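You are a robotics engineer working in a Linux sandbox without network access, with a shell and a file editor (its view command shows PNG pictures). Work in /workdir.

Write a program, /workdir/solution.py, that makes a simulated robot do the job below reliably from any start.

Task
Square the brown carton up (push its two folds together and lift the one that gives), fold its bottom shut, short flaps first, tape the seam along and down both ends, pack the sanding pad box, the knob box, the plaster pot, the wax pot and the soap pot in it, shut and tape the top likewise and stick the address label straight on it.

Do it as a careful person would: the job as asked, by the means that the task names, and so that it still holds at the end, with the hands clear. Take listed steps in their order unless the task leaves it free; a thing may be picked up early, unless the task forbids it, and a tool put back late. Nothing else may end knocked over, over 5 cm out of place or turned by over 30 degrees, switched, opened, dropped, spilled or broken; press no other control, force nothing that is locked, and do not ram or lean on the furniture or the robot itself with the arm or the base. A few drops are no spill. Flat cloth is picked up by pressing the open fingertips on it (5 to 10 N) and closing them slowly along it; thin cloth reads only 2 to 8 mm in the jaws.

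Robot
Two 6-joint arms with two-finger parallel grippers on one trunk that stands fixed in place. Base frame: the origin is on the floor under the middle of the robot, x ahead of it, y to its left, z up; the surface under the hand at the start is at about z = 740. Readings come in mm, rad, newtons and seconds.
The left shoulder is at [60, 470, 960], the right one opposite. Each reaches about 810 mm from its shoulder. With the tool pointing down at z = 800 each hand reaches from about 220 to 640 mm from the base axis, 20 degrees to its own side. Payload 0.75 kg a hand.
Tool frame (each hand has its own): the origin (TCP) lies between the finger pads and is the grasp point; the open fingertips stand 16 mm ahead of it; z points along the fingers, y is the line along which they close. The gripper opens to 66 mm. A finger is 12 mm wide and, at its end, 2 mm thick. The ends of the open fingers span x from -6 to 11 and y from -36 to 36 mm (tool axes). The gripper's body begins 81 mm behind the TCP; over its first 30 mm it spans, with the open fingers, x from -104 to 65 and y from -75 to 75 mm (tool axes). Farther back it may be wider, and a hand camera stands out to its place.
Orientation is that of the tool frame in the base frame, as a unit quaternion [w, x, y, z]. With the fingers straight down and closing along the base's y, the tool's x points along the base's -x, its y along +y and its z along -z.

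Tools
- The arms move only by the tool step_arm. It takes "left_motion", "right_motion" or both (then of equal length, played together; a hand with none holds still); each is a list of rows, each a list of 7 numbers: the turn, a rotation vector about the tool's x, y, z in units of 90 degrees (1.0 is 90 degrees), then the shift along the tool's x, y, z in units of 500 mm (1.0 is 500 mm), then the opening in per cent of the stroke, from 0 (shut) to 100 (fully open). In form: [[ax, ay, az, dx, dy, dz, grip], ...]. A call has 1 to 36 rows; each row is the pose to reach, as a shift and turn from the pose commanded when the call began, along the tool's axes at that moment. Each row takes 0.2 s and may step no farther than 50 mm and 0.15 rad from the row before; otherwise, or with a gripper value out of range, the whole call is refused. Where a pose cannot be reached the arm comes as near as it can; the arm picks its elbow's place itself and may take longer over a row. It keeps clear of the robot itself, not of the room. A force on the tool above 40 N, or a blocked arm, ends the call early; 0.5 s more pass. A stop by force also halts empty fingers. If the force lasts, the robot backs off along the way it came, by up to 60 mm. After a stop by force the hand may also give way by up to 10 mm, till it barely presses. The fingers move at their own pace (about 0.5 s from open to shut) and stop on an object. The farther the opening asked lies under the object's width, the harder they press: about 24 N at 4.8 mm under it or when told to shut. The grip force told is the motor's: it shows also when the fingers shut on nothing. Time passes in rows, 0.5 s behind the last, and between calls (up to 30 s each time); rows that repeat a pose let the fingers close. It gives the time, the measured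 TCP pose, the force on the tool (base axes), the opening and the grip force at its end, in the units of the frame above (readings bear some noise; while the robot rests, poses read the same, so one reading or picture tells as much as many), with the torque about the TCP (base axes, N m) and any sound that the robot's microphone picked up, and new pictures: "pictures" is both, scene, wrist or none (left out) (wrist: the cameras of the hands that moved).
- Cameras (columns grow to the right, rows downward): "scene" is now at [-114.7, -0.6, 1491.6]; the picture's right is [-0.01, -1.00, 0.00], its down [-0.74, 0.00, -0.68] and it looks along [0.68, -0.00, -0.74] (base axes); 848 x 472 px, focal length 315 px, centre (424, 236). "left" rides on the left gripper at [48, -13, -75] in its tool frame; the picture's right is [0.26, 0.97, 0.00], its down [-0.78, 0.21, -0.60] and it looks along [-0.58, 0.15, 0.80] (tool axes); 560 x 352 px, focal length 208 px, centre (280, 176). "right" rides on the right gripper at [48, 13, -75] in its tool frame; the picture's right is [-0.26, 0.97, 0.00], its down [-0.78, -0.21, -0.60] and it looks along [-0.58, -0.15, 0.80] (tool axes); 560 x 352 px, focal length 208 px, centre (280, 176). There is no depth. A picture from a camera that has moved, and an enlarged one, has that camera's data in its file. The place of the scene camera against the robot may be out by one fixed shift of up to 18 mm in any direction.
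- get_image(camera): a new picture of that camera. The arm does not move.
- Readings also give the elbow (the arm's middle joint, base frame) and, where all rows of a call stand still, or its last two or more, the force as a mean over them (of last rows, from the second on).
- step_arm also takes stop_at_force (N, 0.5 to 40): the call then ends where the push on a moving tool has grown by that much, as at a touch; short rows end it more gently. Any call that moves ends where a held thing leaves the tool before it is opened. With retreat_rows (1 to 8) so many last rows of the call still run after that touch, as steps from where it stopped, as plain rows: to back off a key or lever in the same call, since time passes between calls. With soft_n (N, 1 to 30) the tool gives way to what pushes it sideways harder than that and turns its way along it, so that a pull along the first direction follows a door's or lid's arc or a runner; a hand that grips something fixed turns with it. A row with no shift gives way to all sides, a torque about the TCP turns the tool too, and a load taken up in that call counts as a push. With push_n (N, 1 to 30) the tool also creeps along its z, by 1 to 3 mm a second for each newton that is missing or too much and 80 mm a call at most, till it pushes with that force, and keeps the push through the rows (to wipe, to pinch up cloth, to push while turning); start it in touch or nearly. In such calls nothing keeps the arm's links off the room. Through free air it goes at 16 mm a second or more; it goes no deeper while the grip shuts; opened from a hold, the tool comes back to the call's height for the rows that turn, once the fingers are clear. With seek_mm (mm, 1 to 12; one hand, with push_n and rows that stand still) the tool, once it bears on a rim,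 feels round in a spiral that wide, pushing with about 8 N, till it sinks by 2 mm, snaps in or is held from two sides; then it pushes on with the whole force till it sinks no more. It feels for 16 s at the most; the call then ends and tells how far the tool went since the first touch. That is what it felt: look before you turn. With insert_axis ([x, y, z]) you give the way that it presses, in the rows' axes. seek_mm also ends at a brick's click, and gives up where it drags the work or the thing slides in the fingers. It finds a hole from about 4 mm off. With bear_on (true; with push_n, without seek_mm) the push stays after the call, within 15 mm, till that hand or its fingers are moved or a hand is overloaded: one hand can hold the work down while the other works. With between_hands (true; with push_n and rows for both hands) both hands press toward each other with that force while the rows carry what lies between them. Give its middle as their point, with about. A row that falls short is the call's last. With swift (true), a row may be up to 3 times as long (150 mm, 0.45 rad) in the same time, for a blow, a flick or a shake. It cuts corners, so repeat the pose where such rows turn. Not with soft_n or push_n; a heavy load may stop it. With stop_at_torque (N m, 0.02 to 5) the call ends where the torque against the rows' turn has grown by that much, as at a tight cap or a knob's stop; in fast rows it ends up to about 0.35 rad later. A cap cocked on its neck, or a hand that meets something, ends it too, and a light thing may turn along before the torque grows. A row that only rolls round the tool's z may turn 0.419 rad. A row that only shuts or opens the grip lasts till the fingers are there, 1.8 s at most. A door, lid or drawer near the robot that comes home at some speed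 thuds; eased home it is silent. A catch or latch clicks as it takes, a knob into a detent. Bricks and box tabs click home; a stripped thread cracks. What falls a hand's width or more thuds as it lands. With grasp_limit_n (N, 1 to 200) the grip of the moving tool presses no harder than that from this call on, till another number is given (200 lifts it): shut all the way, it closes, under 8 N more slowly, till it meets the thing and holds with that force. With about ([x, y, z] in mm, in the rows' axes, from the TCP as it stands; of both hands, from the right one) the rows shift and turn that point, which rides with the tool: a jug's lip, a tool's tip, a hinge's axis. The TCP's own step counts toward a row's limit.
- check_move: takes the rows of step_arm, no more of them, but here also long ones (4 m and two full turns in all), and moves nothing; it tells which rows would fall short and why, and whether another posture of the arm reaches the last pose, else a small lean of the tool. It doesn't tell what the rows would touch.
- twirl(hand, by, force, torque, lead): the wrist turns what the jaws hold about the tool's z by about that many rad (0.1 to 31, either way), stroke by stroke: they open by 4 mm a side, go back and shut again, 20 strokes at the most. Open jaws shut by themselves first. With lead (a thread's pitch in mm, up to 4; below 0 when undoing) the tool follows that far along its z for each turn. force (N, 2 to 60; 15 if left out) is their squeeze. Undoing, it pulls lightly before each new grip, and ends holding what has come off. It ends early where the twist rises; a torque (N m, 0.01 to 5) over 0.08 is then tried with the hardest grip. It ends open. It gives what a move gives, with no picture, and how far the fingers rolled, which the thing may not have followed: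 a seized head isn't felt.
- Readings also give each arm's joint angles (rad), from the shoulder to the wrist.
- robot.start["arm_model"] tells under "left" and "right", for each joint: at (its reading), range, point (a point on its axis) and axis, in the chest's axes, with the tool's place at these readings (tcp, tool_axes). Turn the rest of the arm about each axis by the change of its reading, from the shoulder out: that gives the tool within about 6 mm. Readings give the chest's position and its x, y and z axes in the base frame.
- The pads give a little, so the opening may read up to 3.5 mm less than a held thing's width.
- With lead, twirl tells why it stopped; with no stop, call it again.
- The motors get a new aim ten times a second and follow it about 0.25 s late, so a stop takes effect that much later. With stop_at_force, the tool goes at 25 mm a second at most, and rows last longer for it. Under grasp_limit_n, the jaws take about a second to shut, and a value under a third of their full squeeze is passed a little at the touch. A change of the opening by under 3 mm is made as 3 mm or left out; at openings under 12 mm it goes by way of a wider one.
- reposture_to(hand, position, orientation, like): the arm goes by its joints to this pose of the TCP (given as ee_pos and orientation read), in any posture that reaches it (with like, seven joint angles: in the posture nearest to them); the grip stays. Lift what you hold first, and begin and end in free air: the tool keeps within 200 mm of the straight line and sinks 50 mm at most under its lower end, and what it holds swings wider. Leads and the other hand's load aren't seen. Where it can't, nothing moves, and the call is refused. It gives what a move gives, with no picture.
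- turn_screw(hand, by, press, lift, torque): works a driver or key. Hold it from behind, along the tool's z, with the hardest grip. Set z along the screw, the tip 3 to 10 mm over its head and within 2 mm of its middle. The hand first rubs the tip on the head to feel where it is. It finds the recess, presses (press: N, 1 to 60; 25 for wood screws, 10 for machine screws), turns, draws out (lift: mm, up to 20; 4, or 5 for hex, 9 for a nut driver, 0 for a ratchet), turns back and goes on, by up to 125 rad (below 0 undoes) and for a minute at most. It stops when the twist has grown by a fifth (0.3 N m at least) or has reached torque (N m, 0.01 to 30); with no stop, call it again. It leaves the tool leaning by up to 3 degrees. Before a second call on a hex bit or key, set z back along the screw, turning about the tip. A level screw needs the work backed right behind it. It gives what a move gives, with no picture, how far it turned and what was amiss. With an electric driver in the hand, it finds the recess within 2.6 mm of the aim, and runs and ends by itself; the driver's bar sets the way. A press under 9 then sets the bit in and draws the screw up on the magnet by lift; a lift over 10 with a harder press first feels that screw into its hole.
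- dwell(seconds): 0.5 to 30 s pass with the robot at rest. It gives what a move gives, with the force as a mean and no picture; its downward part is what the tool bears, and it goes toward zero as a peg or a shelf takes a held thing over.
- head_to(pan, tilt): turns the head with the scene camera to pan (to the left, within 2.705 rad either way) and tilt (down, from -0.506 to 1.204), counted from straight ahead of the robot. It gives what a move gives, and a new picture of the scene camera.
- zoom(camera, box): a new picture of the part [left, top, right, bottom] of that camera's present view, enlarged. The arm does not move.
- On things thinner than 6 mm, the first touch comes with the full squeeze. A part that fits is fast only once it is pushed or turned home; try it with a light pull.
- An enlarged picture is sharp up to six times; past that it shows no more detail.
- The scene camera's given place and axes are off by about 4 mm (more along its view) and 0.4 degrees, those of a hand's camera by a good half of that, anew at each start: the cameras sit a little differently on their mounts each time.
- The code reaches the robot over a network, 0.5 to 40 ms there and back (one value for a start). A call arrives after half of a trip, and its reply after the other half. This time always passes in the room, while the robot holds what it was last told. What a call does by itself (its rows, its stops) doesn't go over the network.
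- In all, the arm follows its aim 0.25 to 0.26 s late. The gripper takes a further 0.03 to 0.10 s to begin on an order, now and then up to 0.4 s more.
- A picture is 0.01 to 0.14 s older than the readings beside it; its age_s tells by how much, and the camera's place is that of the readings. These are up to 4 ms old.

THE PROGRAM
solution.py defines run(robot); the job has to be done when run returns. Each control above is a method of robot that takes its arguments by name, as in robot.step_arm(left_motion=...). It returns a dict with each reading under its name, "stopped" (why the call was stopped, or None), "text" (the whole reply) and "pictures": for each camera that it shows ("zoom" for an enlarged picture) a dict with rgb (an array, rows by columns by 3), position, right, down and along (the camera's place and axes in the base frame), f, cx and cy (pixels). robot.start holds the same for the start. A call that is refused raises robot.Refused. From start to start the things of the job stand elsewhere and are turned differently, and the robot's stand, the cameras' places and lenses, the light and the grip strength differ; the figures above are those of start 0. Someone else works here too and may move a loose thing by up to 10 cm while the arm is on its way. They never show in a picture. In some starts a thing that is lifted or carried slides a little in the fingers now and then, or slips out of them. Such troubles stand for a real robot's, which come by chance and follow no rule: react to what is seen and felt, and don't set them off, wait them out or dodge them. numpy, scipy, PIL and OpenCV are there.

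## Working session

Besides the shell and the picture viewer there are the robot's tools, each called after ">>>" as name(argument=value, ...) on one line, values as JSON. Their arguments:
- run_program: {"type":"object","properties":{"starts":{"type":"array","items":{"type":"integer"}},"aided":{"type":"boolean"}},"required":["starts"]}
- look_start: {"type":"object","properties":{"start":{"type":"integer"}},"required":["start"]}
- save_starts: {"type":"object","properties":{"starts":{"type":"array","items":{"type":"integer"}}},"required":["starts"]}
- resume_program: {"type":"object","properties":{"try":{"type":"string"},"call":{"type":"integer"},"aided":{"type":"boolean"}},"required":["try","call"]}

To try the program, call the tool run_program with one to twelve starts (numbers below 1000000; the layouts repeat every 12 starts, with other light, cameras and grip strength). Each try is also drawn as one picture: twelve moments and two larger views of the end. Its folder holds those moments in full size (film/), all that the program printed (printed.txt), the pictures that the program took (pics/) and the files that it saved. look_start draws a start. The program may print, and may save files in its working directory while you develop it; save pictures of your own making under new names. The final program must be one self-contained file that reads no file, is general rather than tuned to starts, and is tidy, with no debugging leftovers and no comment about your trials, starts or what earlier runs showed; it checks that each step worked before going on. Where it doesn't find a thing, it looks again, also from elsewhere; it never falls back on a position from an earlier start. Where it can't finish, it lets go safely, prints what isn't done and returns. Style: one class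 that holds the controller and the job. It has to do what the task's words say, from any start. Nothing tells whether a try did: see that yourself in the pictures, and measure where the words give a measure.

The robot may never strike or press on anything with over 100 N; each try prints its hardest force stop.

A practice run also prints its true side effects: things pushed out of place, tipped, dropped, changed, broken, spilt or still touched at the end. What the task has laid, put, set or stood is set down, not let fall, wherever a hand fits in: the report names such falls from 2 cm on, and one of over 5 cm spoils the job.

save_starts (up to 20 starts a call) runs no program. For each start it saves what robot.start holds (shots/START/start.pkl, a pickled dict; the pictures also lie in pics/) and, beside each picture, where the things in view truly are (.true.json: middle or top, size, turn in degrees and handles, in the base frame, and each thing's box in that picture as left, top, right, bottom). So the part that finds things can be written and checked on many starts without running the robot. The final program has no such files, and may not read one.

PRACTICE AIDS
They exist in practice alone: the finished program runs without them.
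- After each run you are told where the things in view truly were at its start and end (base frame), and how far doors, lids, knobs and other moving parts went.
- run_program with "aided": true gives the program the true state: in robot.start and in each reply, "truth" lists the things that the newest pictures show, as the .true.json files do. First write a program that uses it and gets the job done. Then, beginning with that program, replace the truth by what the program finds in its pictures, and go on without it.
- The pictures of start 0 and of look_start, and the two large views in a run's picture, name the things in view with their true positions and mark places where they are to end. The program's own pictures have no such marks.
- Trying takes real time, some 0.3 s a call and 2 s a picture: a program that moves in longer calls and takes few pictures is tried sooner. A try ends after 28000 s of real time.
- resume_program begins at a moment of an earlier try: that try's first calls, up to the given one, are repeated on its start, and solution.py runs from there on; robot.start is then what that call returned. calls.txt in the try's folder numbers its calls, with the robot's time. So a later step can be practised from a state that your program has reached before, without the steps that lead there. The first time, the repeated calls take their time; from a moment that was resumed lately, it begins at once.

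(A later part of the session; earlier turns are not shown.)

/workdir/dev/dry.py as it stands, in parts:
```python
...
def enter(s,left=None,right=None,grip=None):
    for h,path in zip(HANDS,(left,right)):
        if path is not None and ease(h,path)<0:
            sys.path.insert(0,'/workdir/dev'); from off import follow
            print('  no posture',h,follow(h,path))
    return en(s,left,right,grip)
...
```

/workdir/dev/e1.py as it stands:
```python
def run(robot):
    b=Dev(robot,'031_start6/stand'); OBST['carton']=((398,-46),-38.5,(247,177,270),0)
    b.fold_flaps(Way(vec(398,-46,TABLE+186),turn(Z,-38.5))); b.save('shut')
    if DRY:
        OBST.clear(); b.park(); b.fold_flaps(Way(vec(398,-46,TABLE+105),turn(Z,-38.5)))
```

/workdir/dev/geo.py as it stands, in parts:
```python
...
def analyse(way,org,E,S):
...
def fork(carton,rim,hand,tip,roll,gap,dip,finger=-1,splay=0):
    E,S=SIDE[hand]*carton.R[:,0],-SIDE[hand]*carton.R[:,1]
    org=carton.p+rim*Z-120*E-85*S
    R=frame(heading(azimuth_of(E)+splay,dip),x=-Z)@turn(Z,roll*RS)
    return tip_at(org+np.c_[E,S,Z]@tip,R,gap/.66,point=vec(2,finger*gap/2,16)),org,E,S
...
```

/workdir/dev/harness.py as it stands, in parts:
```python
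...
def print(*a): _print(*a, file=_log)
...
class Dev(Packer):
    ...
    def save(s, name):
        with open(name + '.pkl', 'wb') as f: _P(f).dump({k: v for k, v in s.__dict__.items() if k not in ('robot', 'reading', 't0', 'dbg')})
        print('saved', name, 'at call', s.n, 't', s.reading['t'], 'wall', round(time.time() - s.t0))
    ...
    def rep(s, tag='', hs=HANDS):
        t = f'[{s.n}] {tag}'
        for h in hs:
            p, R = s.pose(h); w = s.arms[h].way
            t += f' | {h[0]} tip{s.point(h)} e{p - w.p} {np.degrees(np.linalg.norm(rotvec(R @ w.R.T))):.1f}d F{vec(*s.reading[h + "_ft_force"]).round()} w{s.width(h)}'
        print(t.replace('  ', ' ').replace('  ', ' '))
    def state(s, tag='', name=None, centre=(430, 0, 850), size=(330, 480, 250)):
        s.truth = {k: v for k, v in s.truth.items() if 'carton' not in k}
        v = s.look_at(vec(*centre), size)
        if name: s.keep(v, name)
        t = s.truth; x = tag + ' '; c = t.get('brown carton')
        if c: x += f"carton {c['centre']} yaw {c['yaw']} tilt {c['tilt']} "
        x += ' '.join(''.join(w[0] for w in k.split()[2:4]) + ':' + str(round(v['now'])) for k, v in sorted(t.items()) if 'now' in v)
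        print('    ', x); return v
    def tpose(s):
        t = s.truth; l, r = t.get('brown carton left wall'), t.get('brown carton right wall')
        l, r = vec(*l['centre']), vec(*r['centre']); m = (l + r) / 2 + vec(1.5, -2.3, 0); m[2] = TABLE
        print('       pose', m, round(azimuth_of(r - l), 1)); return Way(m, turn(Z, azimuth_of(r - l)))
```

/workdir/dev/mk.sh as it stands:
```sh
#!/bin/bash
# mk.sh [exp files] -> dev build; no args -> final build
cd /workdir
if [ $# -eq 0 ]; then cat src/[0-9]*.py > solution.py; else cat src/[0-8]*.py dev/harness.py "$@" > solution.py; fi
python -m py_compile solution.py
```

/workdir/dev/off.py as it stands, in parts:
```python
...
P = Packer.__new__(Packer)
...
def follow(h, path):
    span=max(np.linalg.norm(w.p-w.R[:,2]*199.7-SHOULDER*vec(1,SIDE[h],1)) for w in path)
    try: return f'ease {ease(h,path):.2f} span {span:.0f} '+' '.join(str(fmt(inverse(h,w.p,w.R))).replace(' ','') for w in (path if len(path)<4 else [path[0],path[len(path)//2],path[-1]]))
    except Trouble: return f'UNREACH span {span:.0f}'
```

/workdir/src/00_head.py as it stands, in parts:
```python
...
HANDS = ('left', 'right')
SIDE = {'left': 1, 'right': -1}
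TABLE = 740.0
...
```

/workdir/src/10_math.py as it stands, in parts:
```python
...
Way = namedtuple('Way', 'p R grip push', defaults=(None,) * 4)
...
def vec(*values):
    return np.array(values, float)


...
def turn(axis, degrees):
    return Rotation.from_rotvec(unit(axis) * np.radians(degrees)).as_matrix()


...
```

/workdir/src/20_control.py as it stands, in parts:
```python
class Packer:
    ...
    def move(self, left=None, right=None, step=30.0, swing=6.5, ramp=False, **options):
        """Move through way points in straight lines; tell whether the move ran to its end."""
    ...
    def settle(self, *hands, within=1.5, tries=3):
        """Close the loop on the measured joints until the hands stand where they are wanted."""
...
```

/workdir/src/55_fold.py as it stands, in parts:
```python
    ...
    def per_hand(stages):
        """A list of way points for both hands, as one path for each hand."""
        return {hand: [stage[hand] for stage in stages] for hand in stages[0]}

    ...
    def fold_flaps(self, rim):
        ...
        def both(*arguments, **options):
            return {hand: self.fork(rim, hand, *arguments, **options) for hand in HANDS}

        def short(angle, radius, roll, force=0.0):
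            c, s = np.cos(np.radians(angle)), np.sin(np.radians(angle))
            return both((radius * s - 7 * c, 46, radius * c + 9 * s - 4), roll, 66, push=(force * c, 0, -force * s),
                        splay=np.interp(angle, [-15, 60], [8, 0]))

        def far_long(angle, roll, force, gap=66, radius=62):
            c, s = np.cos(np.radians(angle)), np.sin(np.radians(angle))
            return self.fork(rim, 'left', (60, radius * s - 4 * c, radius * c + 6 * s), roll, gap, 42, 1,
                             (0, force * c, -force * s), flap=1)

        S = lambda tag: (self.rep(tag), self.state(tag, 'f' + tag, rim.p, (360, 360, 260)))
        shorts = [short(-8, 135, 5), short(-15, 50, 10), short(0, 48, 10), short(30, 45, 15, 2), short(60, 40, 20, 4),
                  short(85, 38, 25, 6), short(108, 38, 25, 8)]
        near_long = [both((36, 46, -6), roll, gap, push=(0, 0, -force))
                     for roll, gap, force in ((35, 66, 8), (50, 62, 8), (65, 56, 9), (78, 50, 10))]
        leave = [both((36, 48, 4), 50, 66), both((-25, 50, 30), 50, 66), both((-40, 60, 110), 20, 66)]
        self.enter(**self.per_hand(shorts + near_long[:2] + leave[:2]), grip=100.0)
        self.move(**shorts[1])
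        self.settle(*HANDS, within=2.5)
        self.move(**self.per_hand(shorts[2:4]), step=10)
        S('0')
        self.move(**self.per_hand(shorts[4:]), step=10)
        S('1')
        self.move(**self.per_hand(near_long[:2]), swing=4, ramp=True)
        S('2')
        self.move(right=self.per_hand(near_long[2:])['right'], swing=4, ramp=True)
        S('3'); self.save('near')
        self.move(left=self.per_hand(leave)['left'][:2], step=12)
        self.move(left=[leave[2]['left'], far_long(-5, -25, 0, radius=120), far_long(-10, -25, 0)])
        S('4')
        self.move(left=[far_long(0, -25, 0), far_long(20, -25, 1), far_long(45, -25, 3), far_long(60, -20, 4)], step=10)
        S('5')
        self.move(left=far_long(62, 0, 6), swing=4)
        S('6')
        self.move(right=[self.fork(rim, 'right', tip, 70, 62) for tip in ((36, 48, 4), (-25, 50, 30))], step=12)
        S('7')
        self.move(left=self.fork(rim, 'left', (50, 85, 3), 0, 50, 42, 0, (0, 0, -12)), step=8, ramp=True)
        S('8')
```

```bash
cd /workdir; cat dev/harness.py dev/dry.py dev/geo.py dev/off.py dev/mont.py; ls runs/035_start6 runs/035_start6/* | head -80; cat runs/035_start6/log.txt
```

```text
# ======================= dev harness =======================
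import json, pickle, time, os
from PIL import Image
np.set_printoptions(precision=1, suppress=True, linewidth=200)
_log = open('log.txt', 'w', buffering=1)
_print = print; DRY = False; OBST = {}
def print(*a): _print(*a, file=_log)
class _P(pickle.Pickler):
    def persistent_id(s, o): return (type(o).__name__, tuple(o)) if isinstance(o, tuple) and hasattr(o, '_fields') else None
class _U(pickle.Unpickler):
    def persistent_load(s, i): return globals()[i[0]](*i[1])
class Dev(Packer):
    def __init__(s, robot, load=None):
        s.n = 0; s.truth = {}; s.t0 = time.time()
        Packer.__init__(s, robot); s.note(robot.start)
        if load: s.__dict__.update(_U(open('/workdir/runs/' + load + '.pkl', 'rb')).load())
    def note(s, o):
        for t in o.get('truth') or []: s.truth[t['name']] = t
    def call(s, control, **k):
        o = Packer.call(s, control, **k); s.n += 1; s.note(o)

        if o.get('stopped'): print(f'   [{s.n}] STOPPED', o['stopped'][:200])
        elif control == 'step_arm':
            for l in o['text'].split('\n'):
                if l.strip() and not l.startswith(('t:', 'left_', 'right_', 'chest', 'head', 'left joints', 'right joints')): print(f'   [{s.n}] !!', l[:200])
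        return o
    def save(s, name):
        with open(name + '.pkl', 'wb') as f: _P(f).dump({k: v for k, v in s.__dict__.items() if k not in ('robot', 'reading', 't0', 'dbg')})
        print('saved', name, 'at call', s.n, 't', s.reading['t'], 'wall', round(time.time() - s.t0))
    def keep(s, view, name):
        Image.fromarray(view.rgb).save(name + '.png'); pickle.dump((tuple(view._replace(rgb=None)), s.truth), open(name + '.view', 'wb')); return view
    def rep(s, tag='', hs=HANDS):
        t = f'[{s.n}] {tag}'
        for h in hs:
            p, R = s.pose(h); w = s.arms[h].way
            t += f' | {h[0]} tip{s.point(h)} e{p - w.p} {np.degrees(np.linalg.norm(rotvec(R @ w.R.T))):.1f}d F{vec(*s.reading[h + "_ft_force"]).round()} w{s.width(h)}'
        print(t.replace('  ', ' ').replace('  ', ' '))
    def state(s, tag='', name=None, centre=(430, 0, 850), size=(330, 480, 250)):
        s.truth = {k: v for k, v in s.truth.items() if 'carton' not in k}
        v = s.look_at(vec(*centre), size)
        if name: s.keep(v, name)
        t = s.truth; x = tag + ' '; c = t.get('brown carton')
        if c: x += f"carton {c['centre']} yaw {c['yaw']} tilt {c['tilt']} "
        x += ' '.join(''.join(w[0] for w in k.split()[2:4]) + ':' + str(round(v['now'])) for k, v in sorted(t.items()) if 'now' in v)
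        print('    ', x); return v
    def tpose(s):
        t = s.truth; l, r = t.get('brown carton left wall'), t.get('brown carton right wall')
        l, r = vec(*l['centre']), vec(*r['centre']); m = (l + r) / 2 + vec(1.5, -2.3, 0); m[2] = TABLE
        print('       pose', m, round(azimuth_of(r - l), 1)); return Way(m, turn(Z, azimuth_of(r - l)))
"""kinematic dry run of solution.py (dev build): python dev/dry.py"""
import os, sys, builtins, traceback
os.chdir('/workdir/tmp'); G={'__name__':'sol'}
src=open('/workdir/solution.py').read().replace("def print(*a): _print(*a, file=_log)","")
exec(compile(src,'solution.py','exec'),G); globals().update({k:v for k,v in G.items() if not k.startswith('__')})
def hull(h,q,grip):
    """spheres (centre, radius) of the hand and forearm"""
    p,R=forward(h,q); g=grip*.33; S=[]
    for s in (-1,1):
        for z,r in ((14,3),(0,7),(-20,12),(-45,20)): S.append((vec(2,s*(g+r),z),r))
        for y in (20,55): S.append((vec(0,s*y,-88),21))
    S+=[(vec(55,-13*SIDE[h],-78),13),(vec(35,-8*SIDE[h],-95),10),(vec(-82,0,-110),32),(vec(-40,0,-125),22),(vec(0,0,-130),28),(vec(0,0,-165),32),(vec(0,0,-200),36)]
    C=[p+R@c for c,r in S]; r=[r for c,r in S]
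    W=p-R[:,2]*199.7; E=SHOULDER*vec(1,SIDE[h],1)+about(2,-SIDE[h]*q[0])@about(1,q[1])@UPPER_ARM
    for f in (.15,.3,.45,.6,.8,1): C.append(W+f*(E-W)); r.append(32)
    return np.array(C),np.array(r,float)
class Fake:
    def __init__(s):
        s.q={h:PARKED.copy() for h in HANDS}; s.g={h:100. for h in HANDS}; s.t=0; s.n=0; s.start=s.reply(); s.obst=None; s.b=None
    def reply(s,stopped=None):
        o=dict(t=round(s.t,1),stopped=stopped,text='')
        for h in HANDS:
            p,R=forward(h,s.q[h]); x,y,z,w=Rotation.from_matrix(R).as_quat()
            o.update({h+'_ee_pos':p,h+'_orientation':[w,x,y,z],h+'_joint angles':np.insert(s.q[h],2,0),h+'_grip_width':s.g[h]*.66,h+'_ft_force':[0,0,0],h+'_gripper_force':0})
        return o
    def dwell(s,seconds): s.t+=seconds; return s.reply()
    def step_arm(s,**k):
        s.n+=1; rows={h:k[h+'_motion'] for h in HANDS if h+'_motion' in k}; P0={h:forward(h,s.q[h]) for h in rows}; bad={}
        def flag(key,v): bad[key]=min(bad.get(key,1e9),v)
        N=len(next(iter(rows.values()))); prev=dict(P0)
        for i in range(N):
            for h in rows:
                r=np.array(rows[h][i]); p,R=P0[h][0]+P0[h][1]@r[3:6]*500,P0[h][1]@from_rotvec(r[:3]*np.pi/2)
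                if np.linalg.norm(p-prev[h][0])>50 or np.linalg.norm(rotvec(R.T@prev[h][1]))>.15: flag(h+' ROWSTEP',-np.linalg.norm(p-prev[h][0]))
                prev[h]=p,R; q=inverse(h,p,R)
                if abs(q-s.q[h]).max()>.4: flag(h+' jump',-abs(q-s.q[h]).max())
                s.q[h]=q; s.g[h]=r[6]
                m=np.minimum(q-JOINT_MIN,JOINT_MAX-q)
                if m.min()<.05: flag(h+f' limit{m.argmin()+1}',m.min())
                sp=np.linalg.norm(p-R[:,2]*199.7-SHOULDER*vec(1,SIDE[h],1))
            H={h:hull(h,s.q[h],s.g[h]) for h in HANDS}
            d=(np.linalg.norm(H['left'][0][:,None]-H['right'][0][None],axis=2)-H['left'][1][:,None]-H['right'][1][None]).min()
            if d<15: flag('HANDS',d)
            for h in rows:
                C,r=H[h]; d=(np.linalg.norm(np.maximum(C[:,[0,2]]-(190,833),0),axis=1)-r).min()
                if d<22: flag(h+' deck',d)
                d=(C[:,2]-r)[C[:,0]>240].min(initial=999)-740
                if d<-1: flag(h+' table',d)
                swinging=any(f.name=='swing_to' for f in traceback.extract_stack())
                for name,(c,az,size,always) in G['OBST'].items():
                    if not (swinging or always): continue
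                    L=(C-vec(*c,TABLE+size[2]/2))@turn(Z,az)
                    d=(np.linalg.norm(np.maximum(abs(L)-vec(*size)/2,0),axis=1)-r).min()
                    if d<(20 if swinging else 5): flag(h+' '+name,d)
        s.t+=N*.2+.5
        if bad:
            fr=[f for f in traceback.extract_stack() if f.filename=='solution.py' and f.name not in ('call','move','shift','touch','swing_to','enter','park','settle')][-1]
            print(f'  dry[{s.n}] {fr.name}:{fr.lineno}',{k:round(float(v),2) for k,v in bad.items()})
        return s.reply('touch' if 'stop_at_force' in k else None)
def fmt(q): return np.degrees(q).round().astype(int).tolist()
F=Fake(); init=Dev.__init__
def dinit(s,robot,load=None):
    init(s,robot,load)
    if load:
        for h in HANDS: F.q[h]=s.arms[h].q.copy(); F.g[h]=s.arms[h].grip; s.arms[h].offset=np.zeros(6); s.arms[h].bias=np.zeros(6)
        s.reading=F.reply()
        for h in HANDS: s.arms[h].command=s.read_pose(h)
Dev.__init__=dinit; G['DRY']=True; G['DEAD_BAND']=0*DEAD_BAND
for n in ('state','rep','save','keep','look_at','look_from','calibrate','settle'): setattr(Dev,n,lambda *a,**k:None)
en=Packer.enter
def enter(s,left=None,right=None,grip=None):
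    for h,path in zip(HANDS,(left,right)):
        if path is not None and ease(h,path)<0:
            sys.path.insert(0,'/workdir/dev'); from off import follow
            print('  no posture',h,follow(h,path))
    return en(s,left,right,grip)
Packer.enter=enter
try: G['run'](F); print('dry ok t',round(F.t),'calls',F.n,{h:fmt(F.q[h]) for h in HANDS})
except Trouble as e:
    import traceback; print('dry TROUBLE',e,[(f.name,f.lineno) for f in traceback.extract_tb(e.__traceback__)][1:])
from off import *
def hand_points(gap):
    """surface points in tool axes: dict part -> Nx3"""
    out={}
    for name,s in (('outer',1),('inner',-1)):
        P=[]
        for d in np.arange(0,87,2.):
            hw=6+.33*min(d,68); y0=gap/2+.14*d; y1=gap/2+2+.36*min(d,75)
            P+=[(2+x,s*y,16-d) for x in np.linspace(-hw,hw,7) for y in (y0,y1)]
        out[name]=np.array(P)
    def box(x,y,z): return np.array([(a,b,c) for a in np.linspace(*x,6) for b in np.linspace(*y,max(3,int((y[1]-y[0])/6))) for c in np.linspace(*z,5)])
    out['rail']=box((-22,22),(-75,75),(-100,-70)); out['stick']=box((40,65),(-25,25),(-88,-66)); out['d405']=box((-110,-50),(-24,24),(-135,-87)); out['wrist']=box((-30,30),(-30,30),(-200,-100))
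    return out
def analyse(way,org,E,S):
    B=np.c_[E,S,Z]; txt=''
    for name,Pn in hand_points(way.grip*.66).items():
        Q=(Pn@way.R.T+way.p-org)@B; e,s,z=Q.T
        for lab,ss in (('L',s),('L2',170-s)):
            r=np.hypot(ss,z); m=(e>-2)&(e<242)&(r<86)&(z>0)
            if m.any():
                ph=np.degrees(np.arctan2(ss,z))[m]; th=ph+np.degrees(np.arcsin(np.clip(3.5/r[m],0,1)))
                if name=='inner' and lab=='L': txt+=f' in<={ph.min():.0f}(r{r[m][ph.argmin()]:.0f})'
                elif lab=='L': txt+=f' {name}>={th.max():.0f}(r{r[m][th.argmax()]:.0f},e{e[m][th.argmax()]:.0f})'+(f'[min {ph.min():.0f}]' if name!='outer' else '')
                else: txt+=f' [2:{name} {ph.min():.0f}..{th.max():.0f}]'
        r=np.hypot(e,z+3.75); m=(s>2)&(s<168)&(r<85)&((z>-3)|(e>0))
        if m.any():
            ps=np.degrees(np.arctan2(e,z+3.75)+np.arcsin(np.clip(3.5/r,0,1)))[m]
            if ps.max()>-10: txt+=f' {name}:S>={ps.max():.0f}(r{r[m][ps.argmax()]:.0f})'
        m=((abs(e+2)<3)&(s>-4)&(s<174))|((abs(s+2)<3)&(e>-4))
        if m.any() and z[m].min()<8: txt+=f' {name}:rim{z[m].min():.0f}'
    return txt
def fork(carton,rim,hand,tip,roll,gap,dip,finger=-1,splay=0):
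    E,S=SIDE[hand]*carton.R[:,0],-SIDE[hand]*carton.R[:,1]
    org=carton.p+rim*Z-120*E-85*S
    R=frame(heading(azimuth_of(E)+splay,dip),x=-Z)@turn(Z,roll*RS)
    return tip_at(org+np.c_[E,S,Z]@tip,R,gap/.66,point=vec(2,finger*gap/2,16)),org,E,S
RS=1
if __name__=='__main__':
    for az,c in ((-40,(400,-45)),):
        carton=Way(vec(*c,TABLE),turn(Z,az))
        w,*_=fork(carton,186,'right',(0,0,0),30,66,35); print('y',w.R[:,1])
        K=[((-30,45,60),0,66,35),((-6,45,52),0,66,35),((22,45,44),10,66,35),((40,44,24),20,66,35),((46,44,-4),35,66,35),((46,44,-6),50,54,35),((46,44,-6),70,42,35),((46,44,-6),90,34,35),
           ((46,52,-6),35,66,35),((46,52,-6),90,36,35),((46,52,-6),90,36,28),((40,52,-6),90,36,32)]
        for k in K:
            w,*g=fork(carton,186,'right',*k); print(k,analyse(w,*g),'\n     ',follow('right',[w]))
# offline use: from off import *
import glob, os, sys, pickle, json
os.chdir('/workdir')
exec(''.join(open(f).read() for f in sorted(glob.glob('src/[0-8]*.py'))))
from PIL import Image
np.set_printoptions(precision=1, suppress=True, linewidth=200)
P = Packer.__new__(Packer)
def loadview(f):
    v, truth = pickle.load(open(f + '.view', 'rb')); return View(np.array(Image.open(f + '.png').convert('RGB')), *v[1:]), truth
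def draw(view, lines, im=None, col=(0, 255, 0)):
    im = view.rgb.copy() if im is None else im
    for a, b in project(view, lines): cv2.line(im, tuple(((a - .5) * 16).astype(int)), tuple(((b - .5) * 16).astype(int)), col, 1, cv2.LINE_AA, 4)
    return im
def fmt(q): return (np.degrees(q)).round().astype(int).tolist()
def follow(h, path):
    span=max(np.linalg.norm(w.p-w.R[:,2]*199.7-SHOULDER*vec(1,SIDE[h],1)) for w in path)
    try: return f'ease {ease(h,path):.2f} span {span:.0f} '+' '.join(str(fmt(inverse(h,w.p,w.R))).replace(' ','') for w in (path if len(path)<4 else [path[0],path[len(path)//2],path[-1]]))
    except Trouble: return f'UNREACH span {span:.0f}'
import sys
from PIL import Image, ImageDraw
# mont.py out cols width files...
out,cols,w=sys.argv[1],int(sys.argv[2]),int(sys.argv[3]); ims=[Image.open(f).convert('RGB') for f in sys.argv[4:]]
ims=[i.resize((w,int(i.height*w/i.width)),Image.LANCZOS) for i in ims]; h=max(i.height for i in ims)
W=Image.new('RGB',(w*cols,h*((len(ims)+cols-1)//cols)))
for k,i in enumerate(ims):
    ImageDraw.Draw(i).text((3,3),sys.argv[4+k].split('/')[-1],fill=(0,255,255)); W.paste(i,((k%cols)*w,(k//cols)*h))
W.save(out)
runs/035_start6/calls.txt
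runs/035_start6/f0.png
runs/035_start6/f0.view
runs/035_start6/f1.png
runs/035_start6/f1.view
runs/035_start6/f2.png
runs/035_start6/f2.view
runs/035_start6/f3.png
runs/035_start6/f3.view
runs/035_start6/f4.png
runs/035_start6/f4.view
runs/035_start6/f5.png
runs/035_start6/f5.view
runs/035_start6/f6.png
runs/035_start6/f6.view
runs/035_start6/f7.png
runs/035_start6/f7.view
runs/035_start6/f8.png
runs/035_start6/f8.view
runs/035_start6/film.png
runs/035_start6/log.txt
runs/035_start6/near.pkl
runs/035_start6/printed.txt
runs/035_start6/shut.pkl
runs/035_start6/solution.py

runs/035_start6:
calls.txt
f0.png
f0.view
f1.png
f1.view
f2.png
f2.view
f3.png
f3.view
f4.png
f4.view
f5.png
f5.view
f6.png
f6.view
f7.png
f7.view
f8.png
f8.view
film
film.png
log.txt
near.pkl
pics
printed.txt
shut.pkl
solution.py

runs/035_start6/film:
00_148s.png
01_148s.png
02_156s.png
03_156s.png
04_156s.png
05_166s.png
06_166s.png
07_176s.png
08_176s.png
09_176s.png
10_178s.png
11_178s.png

runs/035_start6/pics:
107_zoom.json
107_zoom.png
114_zoom.json
114_zoom.png
116_zoom.json
116_zoom.png
118_zoom.json
118_zoom.png
120_zoom.json
120_zoom.png
[91] 0 | l tip[273.4 -38.7 968.3] e[-4.9 2.2 -4. ] 0.4d F[-6. 10. 2.] w65.9 | r tip[ 436.4 -172.1 972.9] e[ 6.2 -10.9 0.6] 2.2d F[13. -2. 1.] w65.9
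     0 carton [342.0, -113.0, 876.0] yaw -37.0 tilt 90 bb:0 fb:0 lb:20 lt:0 lw:86 rb:15 rt:0 rw:86
[93] 1 | l tip[293.6 -54.6 932.4] e[-3.9 -0.4 2.3] 0.6d F[-2. 0. 12.] w65.6 | r tip[ 417.2 -155.5 930.5] e[ 4.3 -9.7 0.7] 1.9d F[ 5. 2. 14.] w65.3
     1 carton [343.0, -115.0, 876.0] yaw -37.0 tilt 90 bb:-2 fb:-1 lb:107 lt:0 lw:88 rb:110 rt:0 rw:88
[95] 2 | l tip[302.3 -50.3 942.4] e[-4. -1.6 3.1] 0.8d F[ 1. -6. 7.] w60.2 | r tip[ 416.4 -139.9 939.2] e[ 0.1 -4. 0.3] 1.6d F[ 1. -0. 10.] w61.4
     2 carton [344.0, -112.0, 876.0] yaw -38.0 tilt 90 bb:-1 fb:14 lb:101 lt:0 lw:88 rb:105 rt:0 rw:88
[97] 3 | l tip[312.5 -42.4 941. ] e[5.9 6. 1.8] 1.4d F[ 1. -2. 6.] w62.7 | r tip[ 420.7 -130.4 936.6] e[-4.3 -5.9 -2.9] 2.2d F[-11. -9. 10.] w49.0
     3 carton [355.0, -99.0, 876.0] yaw -36.0 tilt 90 bb:-1 fb:26 lb:103 lt:0 lw:88 rb:104 rt:0 rw:88
saved near at call 98 t 163.2 wall 36
[100] 4 | l tip[ 403.8 40.1 1002. ] e[1.8 0.1 5.4] 1.1d F[ 0. -2. 4.] w65.6 | r tip[ 421.4 -128.3 937.3] e[-3.6 -3.9 -2.2] 1.9d F[-9. -4. 9.] w49.9
     4 carton [359.0, -92.0, 876.0] yaw -39.0 tilt 90 bb:-2 bw:90 fb:24 lb:83 lw:90 rb:104 rt:0 rw:90
[102] 5 | l tip[368.4 -5.5 988.8] e[ 9.6 6.3 17.9] 2.6d F[-3. 16. 16.] w64.6 | r tip[ 423. -133.2 936.8] e[-2. -8.7 -2.7] 2.5d F[-8. -8. 12.] w49.9
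     5 carton [359.0, -99.0, 876.0] yaw -38.0 tilt 90 bb:-1 bw:90 fb:25 lb:83 lw:90 rb:104 rt:0 rw:90
[104] 6 | l tip[373.9 -8.2 996.9] e[22.8 1.8 35.6] 6.4d F[13. -6. 20.] w65.3 | r tip[ 422.4 -132.2 937.2] e[-2.5 -7.7 -2.3] 2.5d F[-6. -6. 13.] w49.9
     6 carton [358.0, -100.0, 876.0] yaw -37.0 tilt 90 bb:-1 bw:89 fb:27 lb:83 lw:91 rb:104 rt:0 rw:91
[106] 7 | l tip[339.1 -14.9 958.2] e[-11.2 -5.4 -2.2] 1.0d F[-0. 0. 2.] w65.6 | r tip[ 467.3 -160.4 981.1] e[-2.4 0.9 1.5] 0.3d F[-12. -4. -1.] w61.8
     7 carton [387.0, -136.0, 881.0] yaw -27.0 tilt 92 bb:-1 bw:89 fb:9 lb:69 lt:0 lw:91 rb:82 rw:91
[108] 8 | l tip[342.9 -2.5 927.9] e[-0.2 -0. -1. ] 1.1d F[ 1. -2. 11.] w49.9 | r tip[ 467.3 -161. 980.8] e[-2.3 0.3 1.2] 0.6d F[-11. -4. -1.] w61.8
     8 carton [385.0, -132.0, 877.0] yaw -26.0 tilt 90 bb:-1 bw:91 fb:10 lb:97 lt:0 lw:89 rb:71 rw:89
saved shut at call 109 t 177.6 wall 76
```

View /workdir/tmp/m.png

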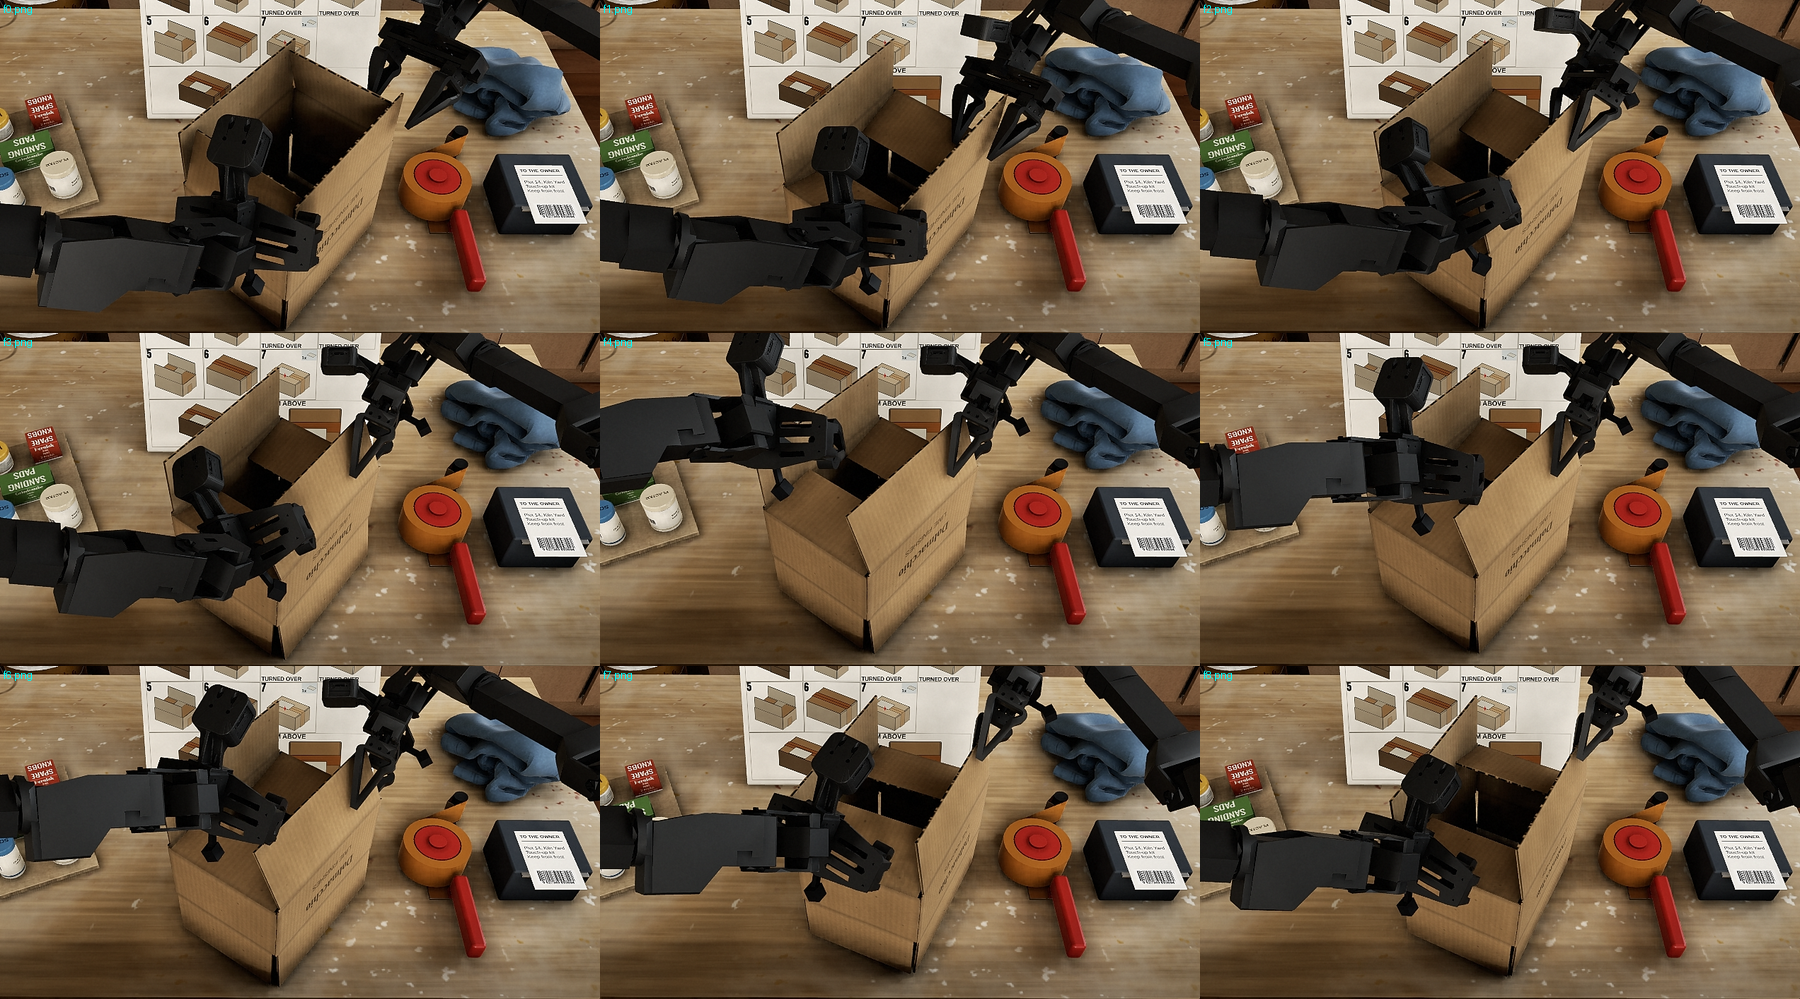

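View /workdir/start0/pics/000_scene.png

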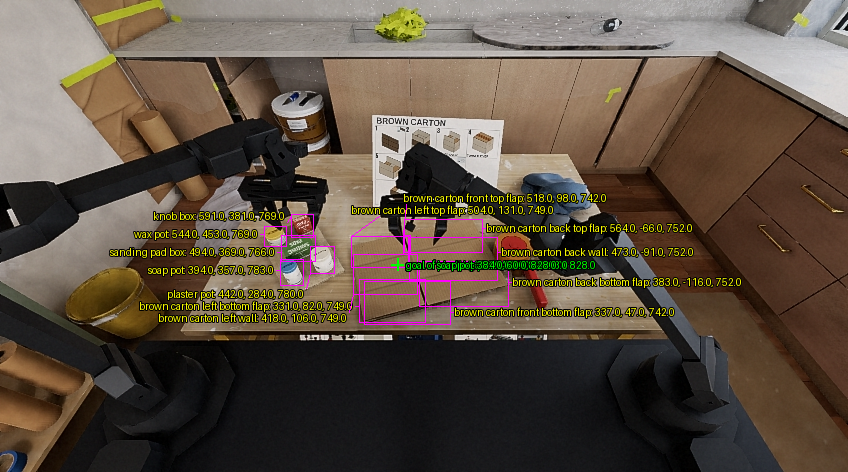

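```bash
cd /workdir; cat > dev/t.py <<'E'
from geo import *
for rimz in (186,105):
  rim=Way(vec(398,-46,TABLE+rimz),turn(Z,-38.5))
  for hand,K in (('right',[((28,44,-6),r,g,d) for d in (36,30) for r,g in ((30,66),(50,66),(65,66),(80,66),(92,66),(92,54),(92,44))]),):
    E,S=SIDE[hand]*rim.R[:,0],rim.R[:,1]; org=rim.p-120*E-85*S
    for k in K:
        w=P.fork(rim,hand,*k)
        print(k,analyse(w,org,E,S) if rimz==186 else '',follow(hand,[w]))
E
python dev/t.py
```

```text
((28, 44, -6), 30, 66, 36)  outer>=-2(r85,e10) in<=60(r70) inner:S>=258(r3) inner:rim-6 rail:S>=-10(r83) ease 0.36 span 548 [23,43,62,47,103,-89]
((28, 44, -6), 50, 66, 36)  outer>=14(r39,e60) outer:S>=59(r71) in<=68(r68) inner:S>=253(r2) inner:rim-6 rail:S>=-9(r85) ease 0.34 span 554 [24,44,59,48,104,-67]
((28, 44, -6), 65, 66, 36)  outer>=30(r49,e65) outer:S>=57(r76) in<=73(r66) inner:S>=215(r2) inner:rim-4 rail:S>=-9(r84) ease 0.33 span 560 [25,45,56,48,104,-51]
((28, 44, -6), 80, 66, 36)  outer>=42(r61,e67) outer:S>=55(r82) in<=77(r35) inner:S>=164(r3) inner:rim-2 rail:S>=-9(r85) ease 0.31 span 567 [25,47,52,49,105,-34]
((28, 44, -6), 92, 66, 36)  outer>=51(r70,e67) outer:S>=55(r84) in<=68(r29) inner:S>=120(r4) inner:rim-0 stick:S>=-6(r83) ease 0.30 span 573 [25,49,49,49,106,-20]
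((28, 44, -6), 92, 54, 36)  outer>=57(r64,e60) outer:S>=58(r72) in<=68(r29) inner:S>=120(r4) inner:rim-0 stick:S>=-5(r84) ease 0.30 span 574 [25,49,49,49,106,-21]
((28, 44, -6), 92, 44, 36)  outer>=64(r59,e54) outer:S>=61(r63) in<=68(r29) inner:S>=120(r4) inner:rim-0 rail:S>=-9(r84) stick:S>=-8(r81) ease 0.30 span 574 [25,50,49,49,106,-21]
((28, 44, -6), 30, 66, 30)  outer>=-3(r82,e0) in<=65(r65) inner:S>=261(r2) inner:rim-9 ease 0.30 span 552 [22,46,60,51,106,-90]
((28, 44, -6), 50, 66, 30)  outer>=13(r42,e55) outer:S>=55(r69) in<=72(r65) inner:S>=266(r2) inner:rim-9 ease 0.29 span 558 [23,47,57,52,107,-68]
((28, 44, -6), 65, 66, 30)  outer>=28(r53,e59) outer:S>=53(r74) in<=77(r64) inner:S>=258(r2) inner:rim-7 ease 0.28 span 564 [23,48,54,53,107,-51]
((28, 44, -6), 80, 66, 30)  outer>=40(r64,e61) outer:S>=51(r80) in<=82(r62) inner:S>=242(r2) inner:rim-5 ease 0.26 span 571 [24,50,50,54,108,-34]
((28, 44, -6), 92, 66, 30)  outer>=49(r73,e61) outer:S>=51(r82) in<=76(r28) inner:S>=176(r2) inner:rim-3 ease 0.25 span 577 [24,52,47,54,109,-20]
((28, 44, -6), 92, 54, 30)  outer>=55(r66,e55) outer:S>=54(r71) in<=76(r28) inner:S>=176(r2) inner:rim-3 ease 0.25 span 577 [24,52,47,54,109,-21]
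((28, 44, -6), 92, 44, 30)  outer>=62(r61,e50) outer:S>=58(r61) in<=76(r28) inner:S>=176(r2) inner:rim-3 ease 0.25 span 578 [23,53,46,54,109,-21]
((28, 44, -6), 30, 66, 36)  ease 0.30 span 539 [23,50,66,46,96,-97]
((28, 44, -6), 50, 66, 36)  ease 0.30 span 544 [24,50,63,46,96,-75]
((28, 44, -6), 65, 66, 36)  ease 0.28 span 550 [25,51,61,47,97,-59]
((28, 44, -6), 80, 66, 36)  ease 0.25 span 557 [25,52,58,47,98,-42]
((28, 44, -6), 92, 66, 36)  ease 0.23 span 563 [25,54,55,47,99,-29]
((28, 44, -6), 92, 54, 36)  ease 0.21 span 564 [25,55,54,47,99,-29]
((28, 44, -6), 92, 44, 36)  ease 0.20 span 565 [25,55,54,47,99,-29]
((28, 44, -6), 30, 66, 30)  ease 0.25 span 545 [22,53,63,50,100,-98]
((28, 44, -6), 50, 66, 30)  ease 0.24 span 550 [23,53,61,50,100,-76]
((28, 44, -6), 65, 66, 30)  ease 0.22 span 556 [23,54,58,51,101,-59]
((28, 44, -6), 80, 66, 30)  ease 0.20 span 563 [24,56,55,51,102,-42]
((28, 44, -6), 92, 66, 30)  ease 0.17 span 569 [24,57,51,52,103,-29]
((28, 44, -6), 92, 54, 30)  ease 0.15 span 570 [24,58,51,52,103,-29]
((28, 44, -6), 92, 44, 30)  ease 0.14 span 571 [23,59,50,52,103,-29]
```

```bash
cd /workdir; python - <<'E'
s=open('src/55_fold.py').read()
a=s.index("        def short(angle")
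s=s[:a]+'''        def short(angle, radius, roll, force=0.0):
            c, s = np.cos(np.radians(angle)), np.sin(np.radians(angle))
            return both((radius * s - 7 * c, 44, radius * c + 9 * s - 4), roll, 66, push=(force * c, 0, -force * s),
                        splay=np.interp(angle, [-15, 60], [8, 0]))

        def far_long(angle, roll, force, gap=66, radius=64):
            c, s = np.cos(np.radians(angle)), np.sin(np.radians(angle))
            return self.fork(rim, 'left', (65, radius * s - 4 * c, radius * c + 6 * s), roll, gap, 42, 1,
                             (0, force * c, -force * s), flap=1)

        S = lambda tag: (self.rep(tag), self.state(tag, 'f' + tag, rim.p, (360, 360, 260)), DRY or self.tpose())
        shorts = [short(-8, 135, 5), short(-15, 50, 10), short(0, 48, 10), short(30, 45, 15, 2), short(60, 40, 20, 4),
                  short(85, 36, 25, 6), both((31, 44, -3), 30, 66, push=(0, 0, -14))]
        near_long = [self.fork(rim, 'right', (31, 44, -3), roll, gap, push=(0, 0, -14))
                     for roll, gap in ((50, 66), (65, 66), (80, 66), (92, 66), (92, 50))]
        leave = [both((31, 50, 8), 25, 66), both((-25, 56, 40), 20, 66), both((-30, 75, 120), 0, 66)]
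        self.enter(**self.per_hand(shorts + leave[:2]), grip=100.0)
        self.move(**shorts[1])
        self.settle(*HANDS, within=2.5)
        self.move(**self.per_hand(shorts[2:]), step=10)
        S('1')
        self.move(right=near_long[:2], swing=4, ramp=True)
        S('2')
        self.move(right=near_long[2:4], swing=4, ramp=True)
        S('3')
        self.move(right=near_long[4:], swing=4, ramp=True)
        S('4'); self.save('near')
        self.move(left=self.per_hand(leave)['left'][:2], step=12)
        self.move(left=[leave[2]['left'], far_long(-10, -20, 0, radius=120), far_long(-18, -20, 0)])
        S('5')
        self.move(left=[far_long(0, -25, 0), far_long(20, -25, 1), far_long(45, -25, 3), far_long(60, -20, 4)], step=10)
        S('6')
        self.move(left=far_long(60, 0, 6), swing=4)
        S('7')
        self.move(right=[self.fork(rim, 'right', tip, 92, 62) for tip in ((29, 46, 3), (-25, 48, 35), (-45, 48, 70))], step=12)
        S('8')
        self.move(left=self.fork(rim, 'left', (60, 85, 3), 0, 56, 42, 0, (0, 0, -12)), step=8, ramp=True)
        S('9')
'''
open('src/55_fold.py','w').write(s)
E
dev/mk.sh dev/e1.py; python dev/dry.py
```

```text
dry TROUBLE the right arm cannot reach [ 486. -160.  995.] [('run', 711), ('fold_flaps', 655), ('move', 259), ('command_for', 220), ('inverse', 118)]
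```

```bash
cd /workdir; sed -i 's/self.move(right=\[self.fork(rim, .right., tip, 92, 62) for tip in ((29, 46, 3), (-25, 48, 35), (-45, 48, 70))\], step=12)/self.move(right=[self.fork(rim, "right", tip, 92, 62, splay=splay) for tip, splay in (((29, 46, 3), 0), ((-18, 46, 28), 3), ((-40, 10, 50), 15))], step=12)/' src/55_fold.py; dev/mk.sh dev/e1.py; python dev/dry.py
```

```text
  dry[16] fold_flaps:640 {'left deck': 13.29}
  dry[20] fold_flaps:648 {'left deck': 21.85}
dry ok t 62 calls 25 {'left': [66, 29, 105, -81, 20, 101], 'right': [15, 42, 66, 49, 95, -25]}
```

>>> resume_program(try="031_start6", call=86, aided=true)

```text
start 6: the program ran to its end; ended at 180 s after 24 calls; force stops 0; side effects: parcel back bottom is still touched; parcel front bottom is still touched; picture: runs/036_start6/film.png
truly, at the start (base frame, mm): brown carton middle [435.0, 80.0, 742.0], turned -90.0 degrees; sanding pad box middle [567.0, 392.0, 766.0], turned 114.0 degrees; brown carton inside top [390.0, 80.0, 828.0], turned -90.0 degrees; knob box middle [665.0, 388.0, 769.0], turned 114.0 degrees; plaster pot middle [502.0, 317.0, 780.0], turned 114.0 degrees; wax pot middle [630.0, 466.0, 769.0], turned 114.0 degrees; soap pot middle [467.0, 396.0, 783.0], turned 114.0 degrees; address label middle [439.0, -445.0, 815.0], turned -90.0 degrees; brown carton back bottom flap middle [341.0, -90.0, 752.0], turned to 0.0 degrees (shut 90.0, open 0.0); brown carton back wall middle [435.0, -90.0, 752.0], turned to 178.0 degrees (shut 90.0, open 0.0); brown carton front bottom flap middle [341.0, 80.0, 742.0], turned to 0.0 degrees (shut 90.0, open 0.0); brown carton left bottom flap middle [345.0, 115.0, 749.0], turned to 0.0 degrees (shut 90.0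, open 0.0); brown carton back top flap middle [529.0, -90.0, 752.0], turned to 0.0 degrees (shut 90.0, open 0.0); brown carton left wall middle [435.0, 115.0, 749.0], turned to 2.0 degrees (shut 90.0, open 0.0); brown carton front top flap middle [529.0, 80.0, 742.0], turned to 0.0 degrees (shut 90.0, open 0.0); brown carton left top flap middle [525.0, 115.0, 749.0], turned to 0.0 degrees (shut 90.0, open 0.0)
truly, at the end (base frame, mm): brown carton middle [335.0, -120.0, 876.0], turned -36.0 degrees; sanding pad box middle [567.0, 392.0, 766.0], turned 114.0 degrees; brown carton inside top [386.0, -50.0, 921.0], turned -36.0 degrees; knob box middle [665.0, 388.0, 769.0], turned 114.0 degrees; plaster pot middle [502.0, 317.0, 780.0], turned 114.0 degrees; wax pot middle [630.0, 466.0, 769.0], turned 114.0 degrees; soap pot middle [467.0, 396.0, 783.0], turned 114.0 degrees; address label middle [439.0, -445.0, 815.0], turned -90.0 degrees; brown carton left bottom flap middle [324.0, -7.0, 923.0], turned to 89.7 degrees (shut 90.0, open 0.0); brown carton back bottom flap middle [417.0, -19.0, 927.0], turned to 90.0 degrees (shut 90.0, open 0.0); brown carton front bottom flap middle [361.0, -85.0, 928.0], turned to 89.4 degrees (shut 90.0, open 0.0); brown carton left wall middle [290.0, 19.0, 876.0], turned to 87.7 degrees (shut 90.0, open 0.0); brown carton back wall middle [442.0, 16.0, 876.0], turned to 92.3 degrees (shut 90.0, open 0.0); brown carton right bottom flap middle [454.0, -97.0, 923.0], turned to 89.7 degrees (shut 90.0, open 0.0); brown carton right wall middle [488.0, -123.0, 876.0], turned to 87.7 degrees (shut 90.0, open 0.0); brown carton left top flap middle [290.0, 19.0, 786.0], turned to -0.0 degrees (shut 90.0, open 0.0)
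truly, parts that move: brown carton back bottom flap turns from 90 (shut) to 0 (open) degrees: 0 at the start, -0.1 to 90 on the way, 90 at the end; brown carton back wall turns from 90 (shut) to 0 (open) degrees: 178 at the start, 89.5 to 178 on the way, 92.3 at the end; brown carton front bottom flap turns from 90 (shut) to 0 (open) degrees: 0 at the start, 0 to 89.4 on the way, 89.4 at the end; brown carton left bottom flap turns from 90 (shut) to 0 (open) degrees: 0 at the start, -0.1 to 106.9 on the way, 89.7 at the end; brown carton back top flap turns from 90 (shut) to 0 (open) degrees: 0 at the start, 0 to 0 on the way, 0 at the end; brown carton left wall turns from 90 (shut) to 0 (open) degrees: 2 at the start, 2 to 90.5 on the way, 87.7 at the end; brown carton front top flap turns from 90 (shut) to 0 (open) degrees: 0 at the start, 0 to 0 on the way, 0 at the end; brown carton left top flap turns from 90 (shut) to 0 (open) degrees: 0 at the start, 0 to 0 on the way, -0 at the end
```

```bash
cd /workdir; r=$(ls -d runs/* | tail -1); echo $r; cat $r/log.txt; rm -f tmp/m.png; python dev/mont.py tmp/m.png 3 600 $r/f?.png
```

```text
runs/036_start6
[92] 1 | l tip[293.8 -51. 934.8] e[ 1.3 0. -1.4] 0.5d F[ 1. -6. 15.] w65.3 | r tip[ 415.3 -154. 932.7] e[-1.7 -3.7 -3.2] 2.8d F[ 0. 1. 13.] w65.3
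     1 carton [341.0, -113.0, 876.0] yaw -37.0 tilt 90 bb:0 fb:2 lb:107 lt:0 lw:88 rb:109 rt:0 rw:88
       pose [398.  -48.3 740. ] -37.5
[94] 2 | l tip[294.2 -50.5 935.1] e[ 1.6 0.5 -1.2] 0.6d F[ 2. -4. 14.] w65.0 | r tip[ 416.4 -137.7 943.2] e[-3.5 -3.5 -3.4] 3.9d F[-8. -4. 10.] w65.3
     2 carton [341.0, -113.0, 876.0] yaw -37.0 tilt 90 bb:0 bw:92 fb:23 lb:107 lt:0 lw:88 rb:105 rw:88
       pose [398.  -48.3 740. ] -37.5
[96] 3 | l tip[295.2 -49. 935.1] e[ 2.6 2. -1.1] 0.7d F[ 1. -3. 15.] w65.3 | r tip[ 423.9 -125.7 942.8] e[-3.8 -4.4 -6.3] 3.4d F[-9. -6. 10.] w65.0
     3 carton [342.0, -112.0, 876.0] yaw -37.0 tilt 90 bb:0 bw:92 fb:49 lb:107 lt:0 lw:88 rb:106 rw:88
       pose [399.  -46.8 740. ] -37.7
[98] 4 | l tip[295.5 -48.6 935.1] e[ 2.9 2.4 -1.1] 0.8d F[ 1. -2. 15.] w65.3 | r tip[ 425. -125.7 937.8] e[-6.2 -1.3 -4.9] 3.1d F[-4. -1. 12.] w48.3
     4 carton [343.0, -111.0, 876.0] yaw -37.0 tilt 90 bb:0 bw:92 fb:58 lb:107 lw:88 rb:102 rt:0 rw:88
       pose [399.5 -46.3 740. ] -37.3
saved near at call 99 t 164.1 wall 32
[101] 5 | l tip[ 412.4 45.7 1001.3] e[3.1 1.6 7.7] 1.1d F[ 1. -1. 3.] w65.9 | r tip[ 427.5 -126.9 936.5] e[-3.7 -2.5 -6.1] 3.2d F[-9. -2. 11.] w49.9
     5 carton [347.0, -106.0, 876.0] yaw -40.0 tilt 90 bb:0 bw:90 fb:56 lb:87 lw:90 rb:105 rt:0 rw:90
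       pose [404.  -41.3 740. ] -39.8
[103] 6 | l tip[371.7 -8.1 977.7] e[10.2 7.8 6.1] 1.4d F[3. 3. 6.] w65.9 | r tip[ 427. -129. 936.6] e[-4.1 -4.5 -6. ] 3.6d F[-9. -4. 13.] w50.2
     6 carton [343.0, -114.0, 876.0] yaw -37.0 tilt 90 bb:51 bw:92 fb:58 lb:89 lw:88 rb:105 rt:0 rw:88
       pose [399.5 -48.8 740. ] -36.5
[105] 7 | l tip[359.8 -10. 971.1] e[5.5 3. 7.8] 1.4d F[ 7. -3. 5.] w65.9 | r tip[ 427.1 -129.1 936.4] e[-4. -4.6 -6.2] 3.6d F[-7. -2. 12.] w49.6
     7 carton [343.0, -114.0, 876.0] yaw -36.0 tilt 90 bb:52 bw:92 fb:59 lb:89 lw:88 rb:105 rt:0 rw:88
       pose [399.  -48.8 740. ] -36.6
[107] 8 | l tip[348.7 -16. 971.9] e[-5.5 -2.8 8.5] 1.3d F[ 3. -2. 3.] w65.9 | r tip[ 465.5 -189.1 1001.8] e[-1.1 -0. 0.7] 0.5d F[11. 3. 1.] w61.8
     8 carton [335.0, -121.0, 876.0] yaw -36.0 tilt 90 bb:52 bw:92 fb:58 lb:89 lt:0 lw:88 rb:89 rw:88
       pose [390.  -54.8 740. ] -36.0
[109] 9 | l tip[348.9 -12.1 934.3] e[-2.1 -3.3 5.3] 0.8d F[ 1. -3. 14.] w54.7 | r tip[ 465.2 -189.2 1001.5] e[-1.4 -0.1 0.4] 0.4d F[10. 3. -0.] w61.8
     9 carton [335.0, -120.0, 876.0] yaw -36.0 tilt 90 bb:90 bw:92 fb:89 lb:90 lt:0 lw:88 rb:90 rw:88
       pose [390.5 -54.3 740. ] -35.6
saved shut at call 110 t 179.7 wall 72
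```

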